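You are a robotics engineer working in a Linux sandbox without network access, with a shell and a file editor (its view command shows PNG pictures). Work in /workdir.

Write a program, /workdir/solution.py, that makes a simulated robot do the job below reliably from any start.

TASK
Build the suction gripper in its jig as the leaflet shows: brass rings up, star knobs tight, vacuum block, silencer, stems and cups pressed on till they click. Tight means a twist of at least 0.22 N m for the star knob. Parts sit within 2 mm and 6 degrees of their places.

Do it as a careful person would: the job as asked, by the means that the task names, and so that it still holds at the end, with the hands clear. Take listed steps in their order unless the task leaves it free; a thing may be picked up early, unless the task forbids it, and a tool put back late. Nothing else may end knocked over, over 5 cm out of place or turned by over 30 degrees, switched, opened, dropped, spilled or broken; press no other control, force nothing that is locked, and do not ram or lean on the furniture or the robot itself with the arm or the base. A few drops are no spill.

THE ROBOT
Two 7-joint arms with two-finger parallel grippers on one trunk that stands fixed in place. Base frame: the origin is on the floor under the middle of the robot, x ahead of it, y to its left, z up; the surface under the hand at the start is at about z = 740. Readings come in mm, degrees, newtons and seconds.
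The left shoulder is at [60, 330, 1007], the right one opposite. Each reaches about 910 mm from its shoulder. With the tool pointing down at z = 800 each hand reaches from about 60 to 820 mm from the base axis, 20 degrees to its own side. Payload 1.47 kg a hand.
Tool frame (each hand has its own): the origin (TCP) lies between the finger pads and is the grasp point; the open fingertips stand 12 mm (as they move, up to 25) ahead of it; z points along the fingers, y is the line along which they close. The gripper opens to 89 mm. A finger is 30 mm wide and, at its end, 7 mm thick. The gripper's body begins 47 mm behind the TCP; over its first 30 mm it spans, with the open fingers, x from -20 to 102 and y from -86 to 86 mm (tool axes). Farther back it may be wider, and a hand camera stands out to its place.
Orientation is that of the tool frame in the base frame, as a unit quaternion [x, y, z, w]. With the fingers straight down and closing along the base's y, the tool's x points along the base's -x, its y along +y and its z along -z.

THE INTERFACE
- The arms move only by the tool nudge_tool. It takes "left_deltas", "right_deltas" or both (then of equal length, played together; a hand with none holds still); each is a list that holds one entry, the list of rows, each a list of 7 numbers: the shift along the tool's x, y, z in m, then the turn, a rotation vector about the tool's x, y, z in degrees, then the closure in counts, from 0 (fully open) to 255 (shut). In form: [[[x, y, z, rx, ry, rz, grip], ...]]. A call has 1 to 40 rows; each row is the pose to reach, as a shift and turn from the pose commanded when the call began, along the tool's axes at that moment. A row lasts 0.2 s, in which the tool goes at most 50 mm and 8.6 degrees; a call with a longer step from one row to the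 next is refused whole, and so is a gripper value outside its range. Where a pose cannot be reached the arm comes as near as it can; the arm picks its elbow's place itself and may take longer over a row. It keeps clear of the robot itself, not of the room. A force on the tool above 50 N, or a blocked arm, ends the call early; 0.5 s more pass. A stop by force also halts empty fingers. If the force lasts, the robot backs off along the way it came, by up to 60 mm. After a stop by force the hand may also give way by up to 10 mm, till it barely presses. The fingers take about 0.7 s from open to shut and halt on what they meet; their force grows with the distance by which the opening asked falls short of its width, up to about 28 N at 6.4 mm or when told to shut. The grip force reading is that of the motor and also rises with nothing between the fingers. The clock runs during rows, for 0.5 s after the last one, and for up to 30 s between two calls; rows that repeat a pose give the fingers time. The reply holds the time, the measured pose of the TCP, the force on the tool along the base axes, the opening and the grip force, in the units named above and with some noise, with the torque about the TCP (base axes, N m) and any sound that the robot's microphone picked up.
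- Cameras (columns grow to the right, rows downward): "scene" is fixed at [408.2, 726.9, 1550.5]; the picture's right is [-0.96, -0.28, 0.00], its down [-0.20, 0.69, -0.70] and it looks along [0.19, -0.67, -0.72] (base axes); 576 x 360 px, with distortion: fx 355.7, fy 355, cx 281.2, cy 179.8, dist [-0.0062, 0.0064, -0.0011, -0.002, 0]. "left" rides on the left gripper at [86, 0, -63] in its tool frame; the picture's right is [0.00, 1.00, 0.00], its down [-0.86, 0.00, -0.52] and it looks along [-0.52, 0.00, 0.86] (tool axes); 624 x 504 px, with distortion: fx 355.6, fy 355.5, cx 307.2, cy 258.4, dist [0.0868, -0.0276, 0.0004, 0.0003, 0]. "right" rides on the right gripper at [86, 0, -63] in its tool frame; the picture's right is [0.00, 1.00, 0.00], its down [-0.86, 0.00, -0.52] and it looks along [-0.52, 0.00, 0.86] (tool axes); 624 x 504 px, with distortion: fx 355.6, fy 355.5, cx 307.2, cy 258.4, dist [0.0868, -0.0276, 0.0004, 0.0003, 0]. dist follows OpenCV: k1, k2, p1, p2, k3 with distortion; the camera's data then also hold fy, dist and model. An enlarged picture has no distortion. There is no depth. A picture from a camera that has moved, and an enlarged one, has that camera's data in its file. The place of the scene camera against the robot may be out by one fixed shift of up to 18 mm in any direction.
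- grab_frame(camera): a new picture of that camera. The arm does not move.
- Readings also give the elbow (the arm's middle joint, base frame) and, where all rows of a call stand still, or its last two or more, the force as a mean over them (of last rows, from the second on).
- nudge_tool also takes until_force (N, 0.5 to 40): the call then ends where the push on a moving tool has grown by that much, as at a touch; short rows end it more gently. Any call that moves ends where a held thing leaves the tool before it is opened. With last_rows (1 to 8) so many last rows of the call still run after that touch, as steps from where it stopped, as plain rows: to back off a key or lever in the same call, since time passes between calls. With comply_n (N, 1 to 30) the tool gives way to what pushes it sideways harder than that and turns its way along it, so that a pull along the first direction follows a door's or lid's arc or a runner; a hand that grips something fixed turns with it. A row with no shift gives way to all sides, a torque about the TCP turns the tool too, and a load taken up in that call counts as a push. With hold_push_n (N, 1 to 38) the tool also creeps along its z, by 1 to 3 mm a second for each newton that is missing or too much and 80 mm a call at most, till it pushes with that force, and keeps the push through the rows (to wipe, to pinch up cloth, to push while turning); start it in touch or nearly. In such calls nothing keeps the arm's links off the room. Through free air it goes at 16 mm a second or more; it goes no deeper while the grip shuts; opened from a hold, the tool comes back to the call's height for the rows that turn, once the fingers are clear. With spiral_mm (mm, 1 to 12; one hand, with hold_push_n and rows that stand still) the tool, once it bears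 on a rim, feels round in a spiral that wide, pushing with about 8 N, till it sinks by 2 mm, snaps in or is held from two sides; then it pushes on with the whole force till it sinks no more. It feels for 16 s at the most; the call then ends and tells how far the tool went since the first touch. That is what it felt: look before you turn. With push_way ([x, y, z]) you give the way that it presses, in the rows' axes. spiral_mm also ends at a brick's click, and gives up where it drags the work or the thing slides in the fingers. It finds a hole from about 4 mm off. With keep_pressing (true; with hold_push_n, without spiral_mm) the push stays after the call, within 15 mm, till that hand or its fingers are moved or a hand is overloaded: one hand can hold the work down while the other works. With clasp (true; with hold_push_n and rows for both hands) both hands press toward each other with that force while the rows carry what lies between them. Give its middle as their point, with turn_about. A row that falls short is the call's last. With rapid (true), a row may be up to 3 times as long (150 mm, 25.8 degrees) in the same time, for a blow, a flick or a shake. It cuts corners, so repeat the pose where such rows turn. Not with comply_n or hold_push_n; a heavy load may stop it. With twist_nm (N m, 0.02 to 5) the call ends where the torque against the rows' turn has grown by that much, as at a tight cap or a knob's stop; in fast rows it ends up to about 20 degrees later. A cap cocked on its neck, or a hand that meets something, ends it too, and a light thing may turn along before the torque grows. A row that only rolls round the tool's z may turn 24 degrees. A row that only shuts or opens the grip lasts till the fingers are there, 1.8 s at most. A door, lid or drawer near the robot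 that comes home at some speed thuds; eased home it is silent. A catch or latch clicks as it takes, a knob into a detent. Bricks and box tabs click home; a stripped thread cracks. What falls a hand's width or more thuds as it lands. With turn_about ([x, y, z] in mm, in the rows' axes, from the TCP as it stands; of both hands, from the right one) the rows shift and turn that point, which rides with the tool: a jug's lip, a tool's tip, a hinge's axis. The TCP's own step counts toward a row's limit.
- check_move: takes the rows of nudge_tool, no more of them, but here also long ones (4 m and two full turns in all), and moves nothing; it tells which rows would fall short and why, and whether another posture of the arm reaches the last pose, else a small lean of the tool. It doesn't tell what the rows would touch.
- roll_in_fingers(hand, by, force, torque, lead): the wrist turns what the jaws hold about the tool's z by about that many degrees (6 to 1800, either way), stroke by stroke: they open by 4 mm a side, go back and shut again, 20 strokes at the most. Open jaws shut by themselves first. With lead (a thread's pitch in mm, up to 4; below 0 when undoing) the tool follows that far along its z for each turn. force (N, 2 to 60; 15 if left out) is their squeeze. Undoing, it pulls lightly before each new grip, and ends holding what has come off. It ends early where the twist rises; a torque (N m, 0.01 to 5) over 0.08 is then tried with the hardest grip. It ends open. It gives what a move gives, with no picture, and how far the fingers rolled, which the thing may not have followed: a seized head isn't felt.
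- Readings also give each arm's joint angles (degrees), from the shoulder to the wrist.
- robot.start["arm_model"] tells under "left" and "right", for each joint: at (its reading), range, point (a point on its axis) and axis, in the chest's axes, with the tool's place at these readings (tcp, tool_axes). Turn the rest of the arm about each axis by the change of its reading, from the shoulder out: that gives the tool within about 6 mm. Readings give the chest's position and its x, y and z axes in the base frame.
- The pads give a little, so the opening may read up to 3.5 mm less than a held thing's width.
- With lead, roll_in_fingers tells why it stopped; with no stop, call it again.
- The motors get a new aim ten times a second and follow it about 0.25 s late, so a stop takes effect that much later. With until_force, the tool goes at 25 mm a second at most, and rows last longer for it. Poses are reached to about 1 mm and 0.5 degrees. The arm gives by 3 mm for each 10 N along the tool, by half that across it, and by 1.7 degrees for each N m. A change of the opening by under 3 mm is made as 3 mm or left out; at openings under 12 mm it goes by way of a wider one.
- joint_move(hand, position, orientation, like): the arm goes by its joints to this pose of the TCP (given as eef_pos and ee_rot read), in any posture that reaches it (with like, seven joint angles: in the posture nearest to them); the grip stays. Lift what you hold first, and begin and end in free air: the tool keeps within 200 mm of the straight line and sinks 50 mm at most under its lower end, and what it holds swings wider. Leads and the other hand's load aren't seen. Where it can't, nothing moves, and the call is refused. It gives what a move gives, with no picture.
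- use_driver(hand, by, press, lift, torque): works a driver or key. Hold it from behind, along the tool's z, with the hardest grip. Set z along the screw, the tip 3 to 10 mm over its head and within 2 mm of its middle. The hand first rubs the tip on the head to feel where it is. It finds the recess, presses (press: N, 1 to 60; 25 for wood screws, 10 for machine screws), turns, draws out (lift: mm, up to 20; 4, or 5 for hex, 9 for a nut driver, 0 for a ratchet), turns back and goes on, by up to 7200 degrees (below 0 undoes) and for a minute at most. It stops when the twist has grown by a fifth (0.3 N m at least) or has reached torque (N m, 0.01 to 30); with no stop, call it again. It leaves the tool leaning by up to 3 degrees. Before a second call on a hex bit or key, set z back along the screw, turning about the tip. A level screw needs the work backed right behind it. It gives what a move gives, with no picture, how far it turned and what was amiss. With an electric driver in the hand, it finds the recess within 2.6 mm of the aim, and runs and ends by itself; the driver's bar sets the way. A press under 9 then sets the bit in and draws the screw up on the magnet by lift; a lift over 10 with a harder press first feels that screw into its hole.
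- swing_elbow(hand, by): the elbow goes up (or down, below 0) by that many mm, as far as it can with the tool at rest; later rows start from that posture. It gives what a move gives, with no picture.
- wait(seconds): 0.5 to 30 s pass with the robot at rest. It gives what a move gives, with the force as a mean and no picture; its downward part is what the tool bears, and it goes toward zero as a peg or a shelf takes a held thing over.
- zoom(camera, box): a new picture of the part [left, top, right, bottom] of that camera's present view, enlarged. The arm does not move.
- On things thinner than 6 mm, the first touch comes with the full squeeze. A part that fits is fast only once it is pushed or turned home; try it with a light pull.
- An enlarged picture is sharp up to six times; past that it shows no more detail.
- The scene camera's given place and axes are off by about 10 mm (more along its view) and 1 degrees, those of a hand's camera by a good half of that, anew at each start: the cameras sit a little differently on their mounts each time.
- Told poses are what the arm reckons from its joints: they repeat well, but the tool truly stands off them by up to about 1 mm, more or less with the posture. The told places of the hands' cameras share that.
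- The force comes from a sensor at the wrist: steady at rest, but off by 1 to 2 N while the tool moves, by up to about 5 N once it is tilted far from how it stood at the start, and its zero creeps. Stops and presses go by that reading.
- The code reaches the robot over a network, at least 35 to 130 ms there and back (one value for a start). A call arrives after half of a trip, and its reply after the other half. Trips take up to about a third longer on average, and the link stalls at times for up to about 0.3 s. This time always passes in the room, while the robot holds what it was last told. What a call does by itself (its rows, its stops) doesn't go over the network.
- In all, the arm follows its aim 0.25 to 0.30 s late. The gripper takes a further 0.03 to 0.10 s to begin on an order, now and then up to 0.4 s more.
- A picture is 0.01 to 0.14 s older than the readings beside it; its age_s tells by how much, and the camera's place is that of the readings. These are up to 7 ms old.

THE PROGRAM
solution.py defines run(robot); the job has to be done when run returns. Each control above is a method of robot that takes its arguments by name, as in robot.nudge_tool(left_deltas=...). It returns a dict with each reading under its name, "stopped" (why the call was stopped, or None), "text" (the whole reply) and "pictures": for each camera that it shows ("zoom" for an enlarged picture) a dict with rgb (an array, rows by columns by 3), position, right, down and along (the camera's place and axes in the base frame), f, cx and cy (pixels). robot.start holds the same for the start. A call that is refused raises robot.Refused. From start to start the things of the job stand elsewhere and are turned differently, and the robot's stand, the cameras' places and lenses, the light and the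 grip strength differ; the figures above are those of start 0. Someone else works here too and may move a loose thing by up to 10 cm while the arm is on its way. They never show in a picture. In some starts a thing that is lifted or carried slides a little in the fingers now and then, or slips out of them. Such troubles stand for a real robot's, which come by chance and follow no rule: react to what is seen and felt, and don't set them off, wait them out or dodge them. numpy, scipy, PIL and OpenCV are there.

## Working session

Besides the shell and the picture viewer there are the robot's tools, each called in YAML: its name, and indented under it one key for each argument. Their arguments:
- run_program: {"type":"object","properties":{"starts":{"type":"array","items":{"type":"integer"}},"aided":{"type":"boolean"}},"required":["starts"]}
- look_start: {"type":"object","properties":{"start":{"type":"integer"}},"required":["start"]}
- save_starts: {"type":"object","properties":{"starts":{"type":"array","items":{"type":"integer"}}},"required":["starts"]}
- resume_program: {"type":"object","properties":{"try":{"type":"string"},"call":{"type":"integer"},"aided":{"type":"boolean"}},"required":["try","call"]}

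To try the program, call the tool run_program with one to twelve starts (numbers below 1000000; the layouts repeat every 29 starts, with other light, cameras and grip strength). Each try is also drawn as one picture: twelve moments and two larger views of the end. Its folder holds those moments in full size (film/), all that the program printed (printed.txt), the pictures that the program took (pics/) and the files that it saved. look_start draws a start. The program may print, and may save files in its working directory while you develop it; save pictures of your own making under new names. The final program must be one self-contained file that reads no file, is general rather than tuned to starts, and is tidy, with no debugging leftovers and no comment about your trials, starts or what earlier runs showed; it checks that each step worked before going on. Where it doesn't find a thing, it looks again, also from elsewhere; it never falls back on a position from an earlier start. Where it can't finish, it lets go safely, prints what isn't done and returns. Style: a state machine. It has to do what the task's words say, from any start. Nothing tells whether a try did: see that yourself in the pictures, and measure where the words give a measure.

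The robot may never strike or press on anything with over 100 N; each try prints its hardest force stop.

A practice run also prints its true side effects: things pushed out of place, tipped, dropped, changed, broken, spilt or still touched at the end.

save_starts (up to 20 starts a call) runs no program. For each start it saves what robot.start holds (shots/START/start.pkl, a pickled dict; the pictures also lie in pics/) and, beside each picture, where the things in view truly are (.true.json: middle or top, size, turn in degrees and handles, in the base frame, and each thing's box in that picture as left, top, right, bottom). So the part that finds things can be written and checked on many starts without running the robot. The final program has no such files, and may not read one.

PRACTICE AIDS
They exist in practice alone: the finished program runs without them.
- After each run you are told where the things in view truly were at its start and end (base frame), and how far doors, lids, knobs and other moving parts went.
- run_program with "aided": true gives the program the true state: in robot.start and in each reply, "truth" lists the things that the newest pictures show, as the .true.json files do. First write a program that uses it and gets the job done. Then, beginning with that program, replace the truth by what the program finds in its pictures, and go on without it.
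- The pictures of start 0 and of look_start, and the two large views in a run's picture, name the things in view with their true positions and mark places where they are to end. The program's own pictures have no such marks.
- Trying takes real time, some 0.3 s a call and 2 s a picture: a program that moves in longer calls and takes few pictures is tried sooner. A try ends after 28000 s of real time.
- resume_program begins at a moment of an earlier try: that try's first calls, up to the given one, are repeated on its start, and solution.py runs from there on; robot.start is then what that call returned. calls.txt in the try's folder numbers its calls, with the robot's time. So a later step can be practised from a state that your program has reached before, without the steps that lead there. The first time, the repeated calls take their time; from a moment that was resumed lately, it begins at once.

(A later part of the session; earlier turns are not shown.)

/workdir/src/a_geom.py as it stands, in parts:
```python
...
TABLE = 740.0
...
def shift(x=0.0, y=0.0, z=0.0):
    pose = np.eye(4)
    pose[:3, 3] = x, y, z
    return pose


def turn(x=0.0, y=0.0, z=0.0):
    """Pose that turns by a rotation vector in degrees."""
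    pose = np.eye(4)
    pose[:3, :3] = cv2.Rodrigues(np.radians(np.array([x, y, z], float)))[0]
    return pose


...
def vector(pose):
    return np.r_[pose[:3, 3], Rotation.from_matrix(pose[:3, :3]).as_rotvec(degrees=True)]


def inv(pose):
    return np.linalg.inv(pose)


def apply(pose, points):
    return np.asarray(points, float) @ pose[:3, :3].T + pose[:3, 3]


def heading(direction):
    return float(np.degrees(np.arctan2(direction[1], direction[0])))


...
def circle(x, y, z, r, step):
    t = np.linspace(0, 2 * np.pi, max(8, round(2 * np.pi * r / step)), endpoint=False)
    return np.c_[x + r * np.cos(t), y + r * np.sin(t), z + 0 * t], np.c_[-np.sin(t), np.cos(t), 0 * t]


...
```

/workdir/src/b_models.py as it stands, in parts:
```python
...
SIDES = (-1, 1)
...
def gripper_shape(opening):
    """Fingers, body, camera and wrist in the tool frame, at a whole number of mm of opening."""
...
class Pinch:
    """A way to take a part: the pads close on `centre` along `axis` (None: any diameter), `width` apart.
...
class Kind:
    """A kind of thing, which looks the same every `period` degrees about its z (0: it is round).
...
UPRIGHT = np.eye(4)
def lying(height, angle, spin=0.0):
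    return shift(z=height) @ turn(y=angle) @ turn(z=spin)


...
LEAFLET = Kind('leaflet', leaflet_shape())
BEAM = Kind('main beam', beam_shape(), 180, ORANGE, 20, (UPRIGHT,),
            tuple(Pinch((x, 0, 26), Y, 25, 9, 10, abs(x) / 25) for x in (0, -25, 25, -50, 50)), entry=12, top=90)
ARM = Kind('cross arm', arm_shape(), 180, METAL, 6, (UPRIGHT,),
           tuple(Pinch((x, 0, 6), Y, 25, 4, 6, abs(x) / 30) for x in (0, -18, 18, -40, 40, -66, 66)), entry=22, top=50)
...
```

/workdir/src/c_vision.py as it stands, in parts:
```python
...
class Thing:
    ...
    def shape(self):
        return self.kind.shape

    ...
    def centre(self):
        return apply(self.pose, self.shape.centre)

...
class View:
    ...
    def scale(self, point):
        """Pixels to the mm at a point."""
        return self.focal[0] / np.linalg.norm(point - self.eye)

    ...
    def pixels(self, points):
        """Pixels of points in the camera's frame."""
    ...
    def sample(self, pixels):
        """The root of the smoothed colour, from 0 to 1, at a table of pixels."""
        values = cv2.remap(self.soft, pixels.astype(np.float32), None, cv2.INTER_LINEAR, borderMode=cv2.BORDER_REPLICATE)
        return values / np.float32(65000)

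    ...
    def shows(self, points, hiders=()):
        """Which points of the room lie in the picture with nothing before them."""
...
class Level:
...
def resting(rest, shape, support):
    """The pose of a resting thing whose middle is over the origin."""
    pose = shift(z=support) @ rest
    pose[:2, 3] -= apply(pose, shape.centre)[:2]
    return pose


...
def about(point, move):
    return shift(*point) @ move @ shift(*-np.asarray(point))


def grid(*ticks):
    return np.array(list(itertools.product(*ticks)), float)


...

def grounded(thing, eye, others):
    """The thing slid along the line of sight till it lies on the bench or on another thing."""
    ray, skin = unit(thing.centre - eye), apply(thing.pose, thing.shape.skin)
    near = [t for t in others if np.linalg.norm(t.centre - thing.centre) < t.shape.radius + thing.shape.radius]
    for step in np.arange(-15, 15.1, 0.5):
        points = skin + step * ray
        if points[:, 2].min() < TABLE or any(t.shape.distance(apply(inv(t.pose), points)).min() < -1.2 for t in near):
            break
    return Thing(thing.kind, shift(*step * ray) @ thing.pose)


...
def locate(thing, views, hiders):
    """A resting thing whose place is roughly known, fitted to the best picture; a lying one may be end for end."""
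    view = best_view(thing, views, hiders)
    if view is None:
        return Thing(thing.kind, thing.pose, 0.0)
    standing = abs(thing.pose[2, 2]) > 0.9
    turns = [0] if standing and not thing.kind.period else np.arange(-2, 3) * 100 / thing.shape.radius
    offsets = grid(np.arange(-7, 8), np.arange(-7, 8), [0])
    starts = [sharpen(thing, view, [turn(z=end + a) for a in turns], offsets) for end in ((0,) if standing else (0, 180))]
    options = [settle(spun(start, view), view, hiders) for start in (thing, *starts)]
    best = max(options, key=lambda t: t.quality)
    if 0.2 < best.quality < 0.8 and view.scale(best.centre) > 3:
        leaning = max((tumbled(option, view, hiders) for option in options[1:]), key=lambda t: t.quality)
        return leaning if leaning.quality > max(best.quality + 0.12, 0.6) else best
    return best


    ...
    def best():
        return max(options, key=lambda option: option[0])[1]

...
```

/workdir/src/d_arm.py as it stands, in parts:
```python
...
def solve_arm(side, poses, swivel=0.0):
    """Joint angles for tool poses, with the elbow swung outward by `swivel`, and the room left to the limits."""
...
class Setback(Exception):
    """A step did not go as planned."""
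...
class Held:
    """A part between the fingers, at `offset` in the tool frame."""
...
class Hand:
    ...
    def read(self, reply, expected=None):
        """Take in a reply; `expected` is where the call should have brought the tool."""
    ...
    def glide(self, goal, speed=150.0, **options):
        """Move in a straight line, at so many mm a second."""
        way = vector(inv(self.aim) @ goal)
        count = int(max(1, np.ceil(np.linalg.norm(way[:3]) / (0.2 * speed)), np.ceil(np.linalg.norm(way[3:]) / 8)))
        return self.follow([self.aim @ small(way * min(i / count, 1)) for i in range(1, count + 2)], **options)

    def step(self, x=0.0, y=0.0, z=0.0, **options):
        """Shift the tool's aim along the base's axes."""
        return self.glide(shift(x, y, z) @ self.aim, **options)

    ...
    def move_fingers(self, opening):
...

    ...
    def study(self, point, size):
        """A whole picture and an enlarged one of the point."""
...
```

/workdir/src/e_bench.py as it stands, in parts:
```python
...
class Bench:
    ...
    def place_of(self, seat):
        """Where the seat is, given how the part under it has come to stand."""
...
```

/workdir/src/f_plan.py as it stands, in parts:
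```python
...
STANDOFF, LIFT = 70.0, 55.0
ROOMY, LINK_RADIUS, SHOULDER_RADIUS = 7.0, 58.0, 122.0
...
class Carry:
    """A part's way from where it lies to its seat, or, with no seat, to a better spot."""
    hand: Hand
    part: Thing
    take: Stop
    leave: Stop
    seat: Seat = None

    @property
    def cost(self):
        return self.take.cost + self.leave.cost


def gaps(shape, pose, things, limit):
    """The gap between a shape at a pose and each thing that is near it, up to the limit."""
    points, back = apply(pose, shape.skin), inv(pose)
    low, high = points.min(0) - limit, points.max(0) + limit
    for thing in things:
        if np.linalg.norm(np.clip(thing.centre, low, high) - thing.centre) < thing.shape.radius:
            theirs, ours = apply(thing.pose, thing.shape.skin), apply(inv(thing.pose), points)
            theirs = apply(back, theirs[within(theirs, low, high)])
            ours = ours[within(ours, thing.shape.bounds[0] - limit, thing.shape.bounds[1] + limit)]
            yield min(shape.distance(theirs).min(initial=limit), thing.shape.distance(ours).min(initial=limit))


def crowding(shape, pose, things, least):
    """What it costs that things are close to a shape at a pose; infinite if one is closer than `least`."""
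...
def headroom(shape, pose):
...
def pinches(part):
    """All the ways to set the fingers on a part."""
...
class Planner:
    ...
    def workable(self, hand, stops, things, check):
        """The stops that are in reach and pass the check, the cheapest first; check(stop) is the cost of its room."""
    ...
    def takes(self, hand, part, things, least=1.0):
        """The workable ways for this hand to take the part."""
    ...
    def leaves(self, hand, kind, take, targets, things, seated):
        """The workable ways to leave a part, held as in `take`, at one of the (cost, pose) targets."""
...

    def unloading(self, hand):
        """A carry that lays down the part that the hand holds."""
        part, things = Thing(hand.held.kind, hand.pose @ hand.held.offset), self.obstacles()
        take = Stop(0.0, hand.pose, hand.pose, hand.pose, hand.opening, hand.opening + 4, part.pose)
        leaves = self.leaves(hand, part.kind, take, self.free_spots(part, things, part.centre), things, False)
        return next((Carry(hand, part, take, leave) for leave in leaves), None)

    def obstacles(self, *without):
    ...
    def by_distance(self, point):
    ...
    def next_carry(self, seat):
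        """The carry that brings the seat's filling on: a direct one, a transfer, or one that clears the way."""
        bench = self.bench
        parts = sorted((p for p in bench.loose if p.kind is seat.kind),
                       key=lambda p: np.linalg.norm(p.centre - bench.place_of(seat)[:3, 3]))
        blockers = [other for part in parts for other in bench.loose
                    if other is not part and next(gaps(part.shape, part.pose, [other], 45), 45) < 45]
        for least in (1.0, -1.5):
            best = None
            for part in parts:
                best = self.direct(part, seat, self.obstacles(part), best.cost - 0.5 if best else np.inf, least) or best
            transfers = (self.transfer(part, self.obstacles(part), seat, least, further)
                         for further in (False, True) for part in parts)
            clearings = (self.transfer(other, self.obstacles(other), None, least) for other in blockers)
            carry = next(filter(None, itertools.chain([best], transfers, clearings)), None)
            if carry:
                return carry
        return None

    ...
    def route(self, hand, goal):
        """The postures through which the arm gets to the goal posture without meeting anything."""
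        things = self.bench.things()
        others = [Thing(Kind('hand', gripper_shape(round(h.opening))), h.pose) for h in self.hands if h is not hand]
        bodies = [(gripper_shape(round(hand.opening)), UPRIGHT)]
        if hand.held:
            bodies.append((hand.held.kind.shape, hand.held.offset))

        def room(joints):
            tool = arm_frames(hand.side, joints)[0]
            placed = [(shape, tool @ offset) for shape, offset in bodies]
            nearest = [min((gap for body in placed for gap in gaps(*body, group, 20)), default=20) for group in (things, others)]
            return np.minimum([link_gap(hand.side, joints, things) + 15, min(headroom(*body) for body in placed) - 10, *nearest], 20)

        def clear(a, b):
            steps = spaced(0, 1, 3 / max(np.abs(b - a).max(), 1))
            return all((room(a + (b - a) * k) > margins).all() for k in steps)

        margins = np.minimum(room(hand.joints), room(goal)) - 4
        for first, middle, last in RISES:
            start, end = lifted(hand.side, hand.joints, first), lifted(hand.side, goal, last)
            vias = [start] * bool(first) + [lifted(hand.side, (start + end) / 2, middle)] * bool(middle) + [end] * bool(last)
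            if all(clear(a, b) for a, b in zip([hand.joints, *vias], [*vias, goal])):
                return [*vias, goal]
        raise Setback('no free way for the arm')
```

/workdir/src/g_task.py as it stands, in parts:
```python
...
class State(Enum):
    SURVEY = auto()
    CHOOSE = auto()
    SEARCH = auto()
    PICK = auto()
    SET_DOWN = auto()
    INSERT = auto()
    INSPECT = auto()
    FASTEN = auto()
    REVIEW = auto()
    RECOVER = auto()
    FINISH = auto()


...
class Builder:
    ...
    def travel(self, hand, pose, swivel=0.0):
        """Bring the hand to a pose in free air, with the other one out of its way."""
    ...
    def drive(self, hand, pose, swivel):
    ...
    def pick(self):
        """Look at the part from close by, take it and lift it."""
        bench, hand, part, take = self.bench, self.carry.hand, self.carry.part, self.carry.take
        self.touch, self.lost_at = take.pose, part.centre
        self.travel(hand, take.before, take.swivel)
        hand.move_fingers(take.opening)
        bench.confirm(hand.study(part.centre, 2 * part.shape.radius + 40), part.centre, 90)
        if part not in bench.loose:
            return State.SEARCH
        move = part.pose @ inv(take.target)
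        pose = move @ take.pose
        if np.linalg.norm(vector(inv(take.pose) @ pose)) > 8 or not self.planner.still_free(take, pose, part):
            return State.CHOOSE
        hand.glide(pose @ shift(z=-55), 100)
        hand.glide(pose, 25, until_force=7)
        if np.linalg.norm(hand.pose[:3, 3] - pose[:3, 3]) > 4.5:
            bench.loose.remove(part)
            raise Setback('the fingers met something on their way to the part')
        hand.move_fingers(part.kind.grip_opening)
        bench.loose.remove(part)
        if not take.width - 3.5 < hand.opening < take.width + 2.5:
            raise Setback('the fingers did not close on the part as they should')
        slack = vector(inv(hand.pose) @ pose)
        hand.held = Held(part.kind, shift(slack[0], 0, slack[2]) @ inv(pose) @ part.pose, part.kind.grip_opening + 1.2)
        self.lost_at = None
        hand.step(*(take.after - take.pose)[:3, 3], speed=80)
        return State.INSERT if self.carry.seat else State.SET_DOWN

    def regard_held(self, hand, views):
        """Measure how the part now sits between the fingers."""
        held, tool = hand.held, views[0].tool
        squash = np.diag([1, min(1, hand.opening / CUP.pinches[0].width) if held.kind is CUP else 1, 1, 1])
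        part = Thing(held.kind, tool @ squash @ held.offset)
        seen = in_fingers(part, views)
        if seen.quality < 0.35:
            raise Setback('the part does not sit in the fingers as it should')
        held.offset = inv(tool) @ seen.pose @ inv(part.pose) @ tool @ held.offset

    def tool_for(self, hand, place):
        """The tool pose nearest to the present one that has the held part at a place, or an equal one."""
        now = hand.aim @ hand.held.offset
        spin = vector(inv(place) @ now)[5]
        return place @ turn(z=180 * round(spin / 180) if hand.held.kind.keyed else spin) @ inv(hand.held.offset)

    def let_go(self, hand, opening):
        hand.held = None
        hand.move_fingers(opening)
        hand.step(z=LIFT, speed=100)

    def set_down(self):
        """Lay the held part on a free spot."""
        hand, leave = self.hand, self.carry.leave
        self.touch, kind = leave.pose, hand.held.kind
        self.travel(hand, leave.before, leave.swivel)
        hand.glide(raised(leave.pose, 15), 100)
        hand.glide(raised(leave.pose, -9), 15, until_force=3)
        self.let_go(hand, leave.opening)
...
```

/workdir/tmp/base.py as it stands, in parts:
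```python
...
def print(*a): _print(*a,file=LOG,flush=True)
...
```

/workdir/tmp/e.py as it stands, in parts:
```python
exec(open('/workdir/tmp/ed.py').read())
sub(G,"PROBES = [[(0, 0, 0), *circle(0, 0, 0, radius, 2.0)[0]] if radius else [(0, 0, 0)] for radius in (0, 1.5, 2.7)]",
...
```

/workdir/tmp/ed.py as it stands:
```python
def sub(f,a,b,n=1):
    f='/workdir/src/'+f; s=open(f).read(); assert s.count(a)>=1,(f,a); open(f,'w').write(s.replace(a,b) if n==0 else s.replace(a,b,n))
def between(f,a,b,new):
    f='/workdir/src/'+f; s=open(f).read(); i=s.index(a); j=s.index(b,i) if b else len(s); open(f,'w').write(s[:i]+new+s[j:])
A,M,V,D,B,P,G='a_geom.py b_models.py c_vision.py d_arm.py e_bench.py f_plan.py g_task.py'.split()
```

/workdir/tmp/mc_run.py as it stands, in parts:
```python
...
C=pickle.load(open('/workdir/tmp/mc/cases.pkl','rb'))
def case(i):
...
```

```bash
cd /workdir && cat > tmp/e1.py <<'E'
exec(open('/workdir/tmp/ed.py').read())
sub(M,'''(UPRIGHT,),
            tuple(Pinch((x, 0, 26), Y, 25, 9, 10, abs(x) / 25) for x in (0, -25, 25, -50, 50)), entry=12, top=90)''',
'''(UPRIGHT, lying(21.4, 105, 90)),
            (*(Pinch((x, 0, 26), Y, 25, 9, 10, abs(x) / 25) for x in (0, -25, 25, -50, 50)),
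             *(Pinch((x, 0, 26), Z, 20, 2, 10, 2.0) for x in (-50, 50))), entry=12, top=90)''')
sub(V,"def grounded(",'''def faced(thing, view, hiders):
    """A cross arm turned over if its upper face belies its pose, as only its top has brass; other things as they are."""
    if thing.kind is not ARM or view.scale(thing.centre) < 1.8:
        return thing
    upright, warmth = thing.pose[2, 2] > 0, []
    for x in (70, 40):
        points = apply(thing.pose, np.vstack([circle(x * s, 0, 12 * upright, 9.2, 2.0)[0] for s in SIDES]))
        points = points[view.shows(points, hiders)]
        if len(points) < 15:
            return thing
        red, _, blue = view.sample(view.pixels(apply(inv(view.pose), points))[None])[0].T
        warmth.append(np.median(red - blue))
    if (warmth[0] - warmth[1] > 0.06) == upright:
        return thing
    return Thing(ARM, thing.pose @ about(ARM.shape.centre, turn(x=180)), thing.quality)


def grounded(''')
sub(V,'''        return leaning if leaning.quality > max(best.quality + 0.12, 0.6) else best
    return best
''','''        best = leaning if leaning.quality > max(best.quality + 0.12, 0.6) else best
    return faced(best, view, hiders)
''')
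sub(P,'''    """A part's way from where it lies to its seat, or, with no seat, to a better spot."""''','''    """A part's way from where it lies to its seat, or else to a better spot or to the other hand's carry."""''')
sub(P,"    seat: Seat = None\n\n    @property","    seat: Seat = None\n    sequel: object = None\n\n    @property")
sub(P,"def gaps(shape,",'''def hand_at(pose, opening):
    return Thing(Kind('hand', gripper_shape(round(opening))), pose)


def gaps(shape,''')
sub(P,'''        others = [Thing(Kind('hand', gripper_shape(round(h.opening))), h.pose) for h in self.hands if h is not hand]
''','''        other = next(h for h in self.hands if h is not hand)
        others = [hand_at(other.pose, other.opening)]
        if other.held:
            others.append(Thing(other.held.kind, other.pose @ other.held.offset))
''')
sub(P,"    def unloading(",'''    def handing_over(self, part, seat):
        """A carry that holds an overturned long part up, so that the other hand can take it the right way round."""
        if part.shape.radius < 60 or part.pose[2, 2] > 0.9:
            return None
        things, place = self.obstacles(part), self.bench.place_of(seat)
        grasps = [replace(grasp, opening=grasp.span + 12) for grasp in pinches(Thing(part.kind, place))]
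        for giver, taker in itertools.permutations(self.by_distance(part.centre)):
            pairs = itertools.product(itertools.islice(self.takes(giver, part, things), 80), grasps)
            for take, grasp in sorted(pairs, key=lambda pair: pair[0].cost + pair[1].cost)[:4000]:
                first, second = inv(part.pose) @ take.pose, inv(place) @ grasp.pose
                if abs(first[0, 3] - second[0, 3]) > 50:
                    leave = next(self.leaves(taker, part.kind, grasp, [(0.0, place)], things, True), None)
                    meeting = leave and self.meeting(giver, take, taker, grasp, things)
                    if meeting:
                        return Carry(giver, part, take, meeting[0], sequel=Carry(taker, part, meeting[1], leave, seat))
        return None

    def meeting(self, giver, first, taker, second, things):
        """Two hands' grasps on one part, moved to where both hands reach them over the bench."""
        def moved(stop, target):
            pose = target @ inv(stop.target) @ stop.pose
            back = pose @ shift(z=-STANDOFF)
            return replace(stop, cost=target[2, 3] / 100, pose=pose, before=back, after=back, target=target)

        def check(stop):
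            return crowding(gripper_shape(round(stop.opening)), stop.pose, things, ROOMY)

        one, other = moved(first, UPRIGHT), moved(second, UPRIGHT)
        if crowding(gripper_shape(round(one.opening)), one.pose, [hand_at(other.pose, other.opening)], ROOMY) == np.inf:
            return None
        points = grid([self.bench.mat[0, 0] + 120], (-80, 0, 80), (TABLE + 200, TABLE + 280))
        turns = [turn(*angles) for angles in Rotation.create_group('O').as_rotvec(degrees=True)]
        targets = [shift(*point) @ turn(z=yaw) @ way for point in points for yaw in (0, 45) for way in turns]
        offers = self.workable(giver, [moved(first, target) for target in targets], things, check)
        pairs = [(offer, catch) for offer in offers for catch in self.workable(taker, [moved(second, offer.target)], things, check)]
        return min(pairs, key=lambda pair: pair[0].cost + pair[1].cost, default=None)

    def unloading(''')
sub(P,"            clearings = (","            handings = (self.handing_over(part, seat) for part in parts)\n            clearings = (")
sub(P,"[best], transfers, clearings","[best], handings, transfers, clearings")
sub(G,"    SET_DOWN = auto()\n","    HAND_OVER = auto()\n    SET_DOWN = auto()\n")
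between(G,"        hand.glide(pose @ shift(z=-55), 100)\n","    def regard_held(",'''        bench.loose.remove(part)
        self.grasp(hand, take, pose, part)
        self.lost_at = None
        hand.step(*(take.after - take.pose)[:3, 3], speed=80)
        return State.INSERT if self.carry.seat else State.HAND_OVER if self.carry.sequel else State.SET_DOWN

    @staticmethod
    def grasp(hand, take, pose, part):
        """Go in along the fingers to the pose, and close them on the part."""
        hand.glide(pose @ shift(z=-55), 100)
        hand.glide(pose, 25, until_force=7)
        if np.linalg.norm(hand.pose[:3, 3] - pose[:3, 3]) > 4.5:
            raise Setback('the fingers met something on their way to the part')
        hand.move_fingers(part.kind.grip_opening)
        if not take.width - 3.5 < hand.opening < take.width + 2.5:
            raise Setback('the fingers did not close on the part as they should')
        slack = vector(inv(hand.pose) @ pose)
        hand.held = Held(part.kind, shift(slack[0], 0, slack[2]) @ inv(pose) @ part.pose, part.kind.grip_opening + 1.2)

    def hand_over(self):
        """Hold the part up, and let the other hand take it."""
        giver, offer, taker, catch = self.hand, self.carry.leave, self.carry.sequel.hand, self.carry.sequel.take
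        self.touch, kind = offer.pose, giver.held.kind
        self.travel(giver, offer.pose, offer.swivel)
        taker.parked = False
        self.drive(taker, catch.before, catch.swivel)
        taker.move_fingers(catch.opening)
        self.regard_held(giver, giver.study(apply(offer.target, kind.shape.centre), 2 * kind.shape.radius))
        part = Thing(kind, giver.pose @ giver.held.offset)
        try:
            self.grasp(taker, catch, part.pose @ inv(catch.target) @ catch.pose, part)
        except Setback:
            taker.move_fingers(catch.opening)
            taker.glide(catch.before)
            raise
        self.hand, self.carry, giver.held = taker, self.carry.sequel, None
        giver.move_fingers(offer.opening)
        giver.glide(offer.after, 100)
        return State.INSERT

''')
E
python3 tmp/e1.py; cat > tmp/b3.py <<'E'
import sys; sys.argv=sys.argv[:1]
exec(open('/workdir/tmp/mc_run.py').read())
for i in range(0,60):
    if C[i][1] not in('main beam','cross arm'): continue
    B,H,P,seat=case(i); part=B.loose[-1]; kind=part.kind
    if kind is ARM: part.pose=part.pose@about(ARM.shape.centre,turn(x=180))
    else: part.pose=shift(*part.centre[:2])@turn(z=heading(part.pose[:,0])+90)@resting(kind.rests[1],kind.shape,part.pose[2,3])
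    t0=time.time(); c=P.next_carry(seat); print(i,kind.name,'%.0fs'%(time.time()-t0),round(headroom(kind.shape,part.pose),1),c and bool(c.sequel))
    if c and c.sequel:
        for k in (c,c.sequel):
            s=k.leave if k is c else k.take; print('    ',k.hand.side,'x',(inv(s.target)@s.pose)[0,3].round(),s.pose[:3,3].round(),s.pose[:3,2].round(1),'cam',s.pose[:3,0].round(1),'cost %.1f'%s.cost,solve_arm(k.hand.side,s.pose,s.swivel)[0][0].round())
E
timeout 550 python3 tmp/b3.py
```

```text
0 main beam 7s -0.0 True
     left x 50.0 [452. -63. 966.] [ 0. -1. -0.] cam [-1. -0. -0.] cost 9.4 [ 23.  16.   0. 131. 109.  78. 121.]
     right x -6.0 [396. -80. 982.] [ 0.  0. -1.] cam [ 1. -0.  0.] cost 9.4 [ 37. -10.  -0. 125.  -0.  65.  37.]
11 cross arm 11s -0.0 False
15 main beam 4s -0.0 True
     left x 53.0 [455. -61. 966.] [-0.2 -1.   0. ] cam [ 1.  -0.2  0. ] cost 9.4 [ 20.  21.   0. 123.  98.  84. -55.]
     right x 0.0 [402. -80. 982.] [ 0.  0. -1.] cam [1. 0. 0.] cost 9.4 [ 36.  -9.  -0. 125.   0.  65.  36.]
26 cross arm 5s 0.0 True
     left x -40.0 [462. -65. 900.] [ 0. -1.  0.] cam [-0.  0. -1.] cost 9.4 [ 22.  27.   0. 127. 110.  81.  24.]
     right x 18.0 [ 462. -107.  958.] [ 0.  1. -0.] cam [0. 0. 1.] cost 9.4 [  -4.   14.    0.  135.   87.   92. -149.]
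30 main beam 7s -0.0 True
     left x -50.0 [412. -63. 966.] [ 0. -1. -0.] cam [-1. -0.  0.] cost 9.4 [ 25.  10.  -0. 138. 112.  77. 119.]
     right x 6.0 [468. -80. 982.] [ 0.  0. -1.] cam [ 1. -0.  0.] cost 9.4 [ 31.   1.   0. 113.  -0.  66.  31.]
41 cross arm 18s -0.0 True
     left x -40.0 [462. -65. 900.] [ 0. -1.  0.] cam [-0.  0. -1.] cost 9.4 [ 22.  27.  -0. 127. 110.  81.  24.]
     right x 18.0 [ 462. -107.  958.] [ 0.  1. -0.] cam [ 0. -0.  1.] cost 9.4 [  -4.   14.    0.  135.   87.   92. -149.]
45 main beam 7s -0.0 True
     left x -50.0 [412. -63. 966.] [ 0. -1. -0.] cam [-1. -0. -0.] cost 9.4 [ 25.  10.  -0. 138. 112.  77. 119.]
     right x 6.0 [468. -80. 982.] [ 0.  0. -1.] cam [ 1. -0.  0.] cost 9.4 [ 31.   1.   0. 113.  -0.  66.  31.]
56 cross arm 12s -0.0 True
     left x -40.0 [352. -65. 980.] [-0. -1.  0.] cam [-0.  0.  1.] cost 9.4 [  30.    0.    0.  149.  116.   75. -152.]
     right x 18.0 [ 352. -107.  922.] [ 0.  1. -0.] cam [ 0.  0. -1.] cost 9.4 [ -5.   6.  -0. 155.  85.  92.  19.]
```

```bash
cd /workdir && ls && cat mk.sh && wc -l src/*.py && cat tmp/res.py && cat tmp/x1.py && cat tmp/hook.py
```

```text
__pycache__
cl.sh
dg.sh
f.sh
lg.sh
log.txt
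mk.sh
old
pics
runs
sh.sh
shots
solution.py
src
start0
tmp
#!/bin/bash
# mk.sh [extra files]: development build
cd /workdir && cat src/[a-z]_*.py tmp/hook.py "$@" > solution.py && python3 -m py_compile solution.py
   189 src/a_geom.py
   192 src/b_models.py
   566 src/c_vision.py
   215 src/d_arm.py
   130 src/e_bench.py
   419 src/f_plan.py
   438 src/g_task.py
  2149 total

# ---- resume helper
_KINDS={k.name:k for k in (JIG,RACK,BIN,LEAFLET,*PARTS)}
def restore(robot,f):
    d=_pk.load(open(f,'rb')); keep=Hand.view_of; Hand.view_of=lambda s,p:None
    robot.start['pictures']={'left':0,'right':0}; b=Builder(_Robot(robot)); Hand.view_of=keep; B=b.bench; B.mat=d['bench']['mat']
    for n,p,q in d['bench']['things']:
        t=Thing(_KINDS[n],p.copy(),q)
        if t.kind is JIG: B.jig=t
        elif t.kind in PARTS: B.loose.append(t)
        else: B.fixtures.append(t)
    for s,(p,fa,dn) in zip(B.seats,d['bench']['seats']):
        s.part=None if p is None else Thing(s.kind,p.copy()); s.fastened,s.done=fa,dn
    for h in b.hands:
        h.camera.correction,h.camera.mat,h.bias,h.parked=d['cams'][h.side]; h.read(robot.start); h.aim_fingers(h.opening)
    return b
def go_on(b,state,until):
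    for _ in range(MOST_STATES):
        if state is State.FINISH or (state is State.CHOOSE and until(b)): break
        try: state=getattr(b,state.name.lower())()
        except (Setback,b.robot.Refused) as t: b.trouble=t; state=State.RECOVER
def put(b,part,rest):
    "sabotage: lay the part in the given rest"
    P=b.planner; things=P.obstacles(part); up=part.kind.rests[rest][2,2]
    targets=[t for t in P.free_spots(part,things,part.centre) if abs(t[1][2,2]-up)<.05]
    for h in P.by_distance(part.centre):
        for take in P.takes(h,part,things):
            leave=next(P.leaves(h,part.kind,take,targets,things,False),None)
            if leave:
                b.carry=Carry(h,part,take,leave); go_on(b,State.PICK,lambda b:True)
                b.lost_at=b.bench.loose.pop().centre; go_on(b,State.SEARCH,lambda b:True)
                t=b.bench.loose[-1]; log('PUT',t.kind.name,'wanted %.2f got %.2f q %.2f'%(up,t.pose[2,2],t.quality),_near(t.kind,t.centre)); return t
    log('NO PUT')
def topple(b,part,rot,want=lambda take:True):
    "sabotage: let the part go turned by rot, as low as can be"
    P=b.planner; things=P.obstacles(part); kind=part.kind
    pts=grid(np.arange(360,700,30),np.arange(-450,451,30),[TABLE])
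    room=np.min([t.shape.distance(apply(inv(t.pose),pts+5*UP)) for t in things],axis=0); pts=pts[np.argsort(-room)[:25]]
    for h in P.by_distance(part.centre):
        for take in filter(want,P.takes(h,part,things)):
            grip=inv(part.pose)@take.pose; G=gripper_shape(round(take.opening))
            for pt,yaw,sp in itertools.product(pts,range(0,360,30),(0,180)):
                T=shift(*pt)@turn(z=yaw)@resting(rot@turn(z=sp),kind.shape,0); T=raised(T,4-min(headroom(kind.shape,T),headroom(G,T@grip)-4)); pose=T@grip
                if pose[2,2]>0.1: continue
                st=Stop(0,pose,raised(pose,50),raised(pose,50),take.width,take.span,T,take.opening)
                leave=next(P.workable(h,[st],things,lambda s:crowding(G,s.pose,things,6)+crowding(kind.shape,s.target,things,6)),None)
                if leave:
                    b.carry=Carry(h,part,take,leave); log('TOPPLE',pt,yaw,headroom(kind.shape,T))
                    if b.pick() is not State.SET_DOWN: return
                    b.travel(h,leave.before,leave.swivel); h.glide(pose,40,until_force=5); h.held=None; h.move_fingers(take.opening); h.glide(pose@shift(z=-35),40); h.step(z=60)
                    c=apply(T,kind.shape.centre)*[1,1,0]+750*UP
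                    stop,h=P.viewpoint(c,330); b.travel(h,stop.pose,stop.swivel); h.study(c,300)
                    t=min((t for t in _TRUTH[0] if t['name']==kind.name),key=lambda t:np.linalg.norm(np.array(t['centre'])-c)); log('PUT',_N[0]-1,t)
                    b.bench.fixtures.append(Thing(kind,shift(*t['centre'][:2],TABLE)@turn(z=yaw))); return
    log('NO PUT')
def run(robot):
    b=restore(robot,'/workdir/runs/029_start26/s0042_choose.pkl'); L=b.bench.loose
    knobs=[t for t in L if t.kind is KNOB]; arms=[t for t in L if t.kind is ARM]; beam=[t for t in L if t.kind is BEAM][0]
    topple(b,beam,turn(x=70))
    def want(t):
        g=inv(t.target)@t.pose; return abs(g[0,3])>50 and g[0,2]*np.sign(g[0,3])<-.6
    topple(b,arms[0],turn(y=128),want)
    put(b,knobs[0],1); t=put(b,knobs[1],1)
    if t: put(b,t,3)
    for h in b.hands: b.park(h)
    _pk.dump(dict(bench=_dump(b.bench),cams={h.side:(h.camera.correction,h.camera.mat,h.bias,h.parked) for h in b.hands}),open('end.pkl','wb'))


# ---- development hooks (not part of the final program)
import pickle as _pk, time as _tm, sys as _sys, resource as _rs, traceback as _tb
np.set_printoptions(suppress=True,precision=1,linewidth=220)
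_LOG=open('log.txt','w'); _N=[0]; _T0=_tm.time(); _NOW=[0]; _TRUTH=[[]]; _B=[None]; _PEAK=[0]; _CALLS=[0]
def log(*a): print(*a,file=_LOG,flush=True)
def _dump(B): return dict(mat=B.mat,things=[(t.kind.name,t.pose,t.quality) for t in B.things() if t not in B.built],seats=[(None if s.part is None else s.part.pose,s.fastened,s.done) for s in B.seats])
_vo=Hand.view_of
def _view_of(self,p):
    v=_vo(self,p); v.number=_N[0]
    ok,enc=cv2.imencode('.png',p['rgb'],[cv2.IMWRITE_PNG_COMPRESSION,2])
    _pk.dump(dict(pic={k:x for k,x in p.items() if k!='rgb'},enc=enc,side=self.side,opening=self.opening,pose=self.pose,bias=self.bias.copy(),corr=self.camera.correction,mat=self.camera.mat,joints=self.joints,
        held=None if not self.held else (self.held.kind.name,self.held.offset),bench=None if _B[0] is None else _dump(_B[0].bench),truth=_TRUTH[0]),open(f'v{_N[0]:03d}.pkl','wb'))
    log('      view',_N[0],self.side,'zoom' if 'dist' not in p else ''); _N[0]+=1
    return v
Hand.view_of=_view_of
_rd=Hand.read
def _read(self,r,expected=None):
    _rd(self,r,expected); _NOW[0]=r['time_s']; _PEAK[0]=max(_PEAK[0],self.force[2])
    fr=_sys._getframe(1); names=[]
    while fr and len(names)<5:
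        names.append(fr.f_code.co_name); fr=fr.f_back
    extra=[l for l in r['text'].split('\n') if not l.startswith(('time_s','left','right','chest','truth','stops so far'))]
    extra=' '.join(extra).replace("; the commanded pose now lies on the row's line, as far along as the tool got",'').replace('the force on the tool changed by as much as was asked','TOUCH')
    e='' if expected is None else f'err {(self.pose-expected)[:3,3]}'
    log('   ',r['time_s'],f'#{_CALLS[0]}',self.side[0],[n for n in names if n not in('follow','glide','step','jump')][0],self.pose[:3,3],e,'F',self.force,'op',self.opening,'J',self.joints.round().astype(int),extra)
Hand.read=_read
def _near(kind,p):
    T=[t for t in _TRUTH[0] if t['name']==kind.name]
    if not T: return ''
    t=min(T,key=lambda t:np.linalg.norm(np.array(t['centre'])-p))
    return f"truth d {np.array(t['centre'])-p} tilt {t['tilt']}"
def _desc(c):
    t,l=c.take,c.leave
    return f"{c.part.kind.name} {c.hand.side[0]} at {c.part.centre.round()} q {c.part.quality:.2f} tilt {angle_between(t.pose[:3,2],-UP):.0f} w {t.span:.0f}/{t.opening:.0f} sw {t.swivel} cost {t.cost:.1f} least {t.least} -> {'seat' if c.seat else 'SPOT'} {l.target[:3,3].round()} tilt {angle_between(l.pose[:3,2],-UP):.0f} op {l.opening:.0f} sw {l.swivel} cost {l.cost:.1f}"
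def _wrap_state(name):
    f=getattr(Builder,name)
    def g(self):
        _B[0]=self; c0=_tm.process_time()
        log(f'STATE {name} t={_NOW[0]} call {_CALLS[0]} real={_tm.time()-_T0:.0f} cpu={c0:.0f} rss={_rs.getrusage(0).ru_maxrss//1024}',_desc(self.carry) if name=='pick' else repr(self.trouble) if name=='recover' else '')
        _pk.dump(dict(bench=_dump(self.bench),cams={h.side:(h.camera.correction,h.camera.mat,h.bias,h.parked) for h in self.hands}),open(f's{_CALLS[0]:04d}_{name}.pkl','wb')) if name in('choose','search') else None
        try: r=f(self)
        except (Setback,self.robot.Refused) as e: log('SETBACK',repr(e)); raise
        except Exception: log('CRASH',_tb.format_exc()); raise
        if name in('survey','search'): log('  FOUND',{k.name:self.bench.missing(k) for k in PARTS if self.bench.missing(k)},' '.join(f'{t.kind.name[-4:]}:{t.quality:.2f}' for t in self.bench.things()))
        if _CALLS[0]>CAP: log('CAPPED'); return State.FINISH
        if STOP and STOP(self,name,r): _pk.dump(_dump(self.bench),open('bench.pkl','wb')); return State.FINISH
        return r
    setattr(Builder,name,g)
for _s in State: _wrap_state(_s.name.lower())
_rh=Builder.regard_held
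def _regard(self,hand,views):
    o=hand.held.offset; k=hand.held.kind
    try: _rh(self,hand,views)
    finally:
        n=hand.held.offset; t=Thing(k,views[0].tool@n)
        log('  HELD',k.name,'shift',apply(n,k.shape.centre)-apply(o,k.shape.centre),'turn',vector(n@inv(o))[3:],'q %.2f'%judge(t,views[1])[0],_near(k,t.centre))
Builder.regard_held=_regard
_rg=Builder.register
def _register(self,views,hiders=()):
    d=_rg(self,views,hiders); J=self.bench.jig.pose
    log('  DRIFT',vector(inv(J)@d@J).round(2).tolist(),'q %.2f'%judge(self.bench.jig,views[0],self.bench.things(self.bench.jig)+list(hiders))[0],'beam',vector(inv(J@self.bench.seats[0].pose)@self.bench.seats[0].part.pose) if self.bench.seats[0].part else '')
    return d
Builder.register=_register
_mf=misfit
def misfit(pose,place,kind):
    r=_mf(pose,place,kind); log('  MISFIT',kind.name,np.array(r)); return r
_se=seated
def seated(*a):
    r=_se(*a); log('  SEATED q %.2f'%r.quality,_near(r.kind,r.centre)); return r
_cf=Bench.confirm
def _confirm(self,views,point,reach):
    b=[(t,t.centre) for t in self.loose]; _cf(self,views,point,reach)
    log('  CONFIRM',' | '.join(f"{t.kind.name} {'GONE' if t not in self.loose else ''} q {t.quality:.2f} moved {np.linalg.norm(t.centre-c):.1f} {_near(t.kind,t.centre)}" for t,c in b if t not in self.loose or np.linalg.norm(t.centre-c)>0))
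Bench.confirm=_confirm
class _Robot:
    def __init__(s,r): s._r=r
    def __getattr__(s,n):
        a=getattr(s._r,n)
        if n in('start','Refused'): return a
        def f(**k):
            _CALLS[0]+=1
            try: r=a(**k)
            except s._r.Refused as e: log('    REFUSED',n,str(e)[:300]); raise
            t=r.get('truth')
            if t: _TRUTH[0]=t if isinstance(t,list) else t['things']
            return r
        return f
_si=Builder.sinks_in
def _sinks(hand,goal,depth):
    k=hand.held.kind.name; r=_si(hand,goal,depth); log('  SINK',k,r,'h %.1f'%(hand.pose-goal)[2,3] if r else '',(hand.pose-goal)[:2,3]); return r
Builder.sinks_in=staticmethod(_sinks)
_bd=Hand.bear_down
def _bear(self,u,force,*a):
    n=_CALLS[0]; _PEAK[0]=0; _bd(self,u,force,*a); log('  BEAR limit',force,'peak %.0f'%(_PEAK[0]-u[2]),'calls',_CALLS[0]-n,'clicked',self.clicked)
Hand.bear_down=_bear
CAP=1000
STOP=None
def run(robot):
    Builder(_Robot(robot)).run()
```

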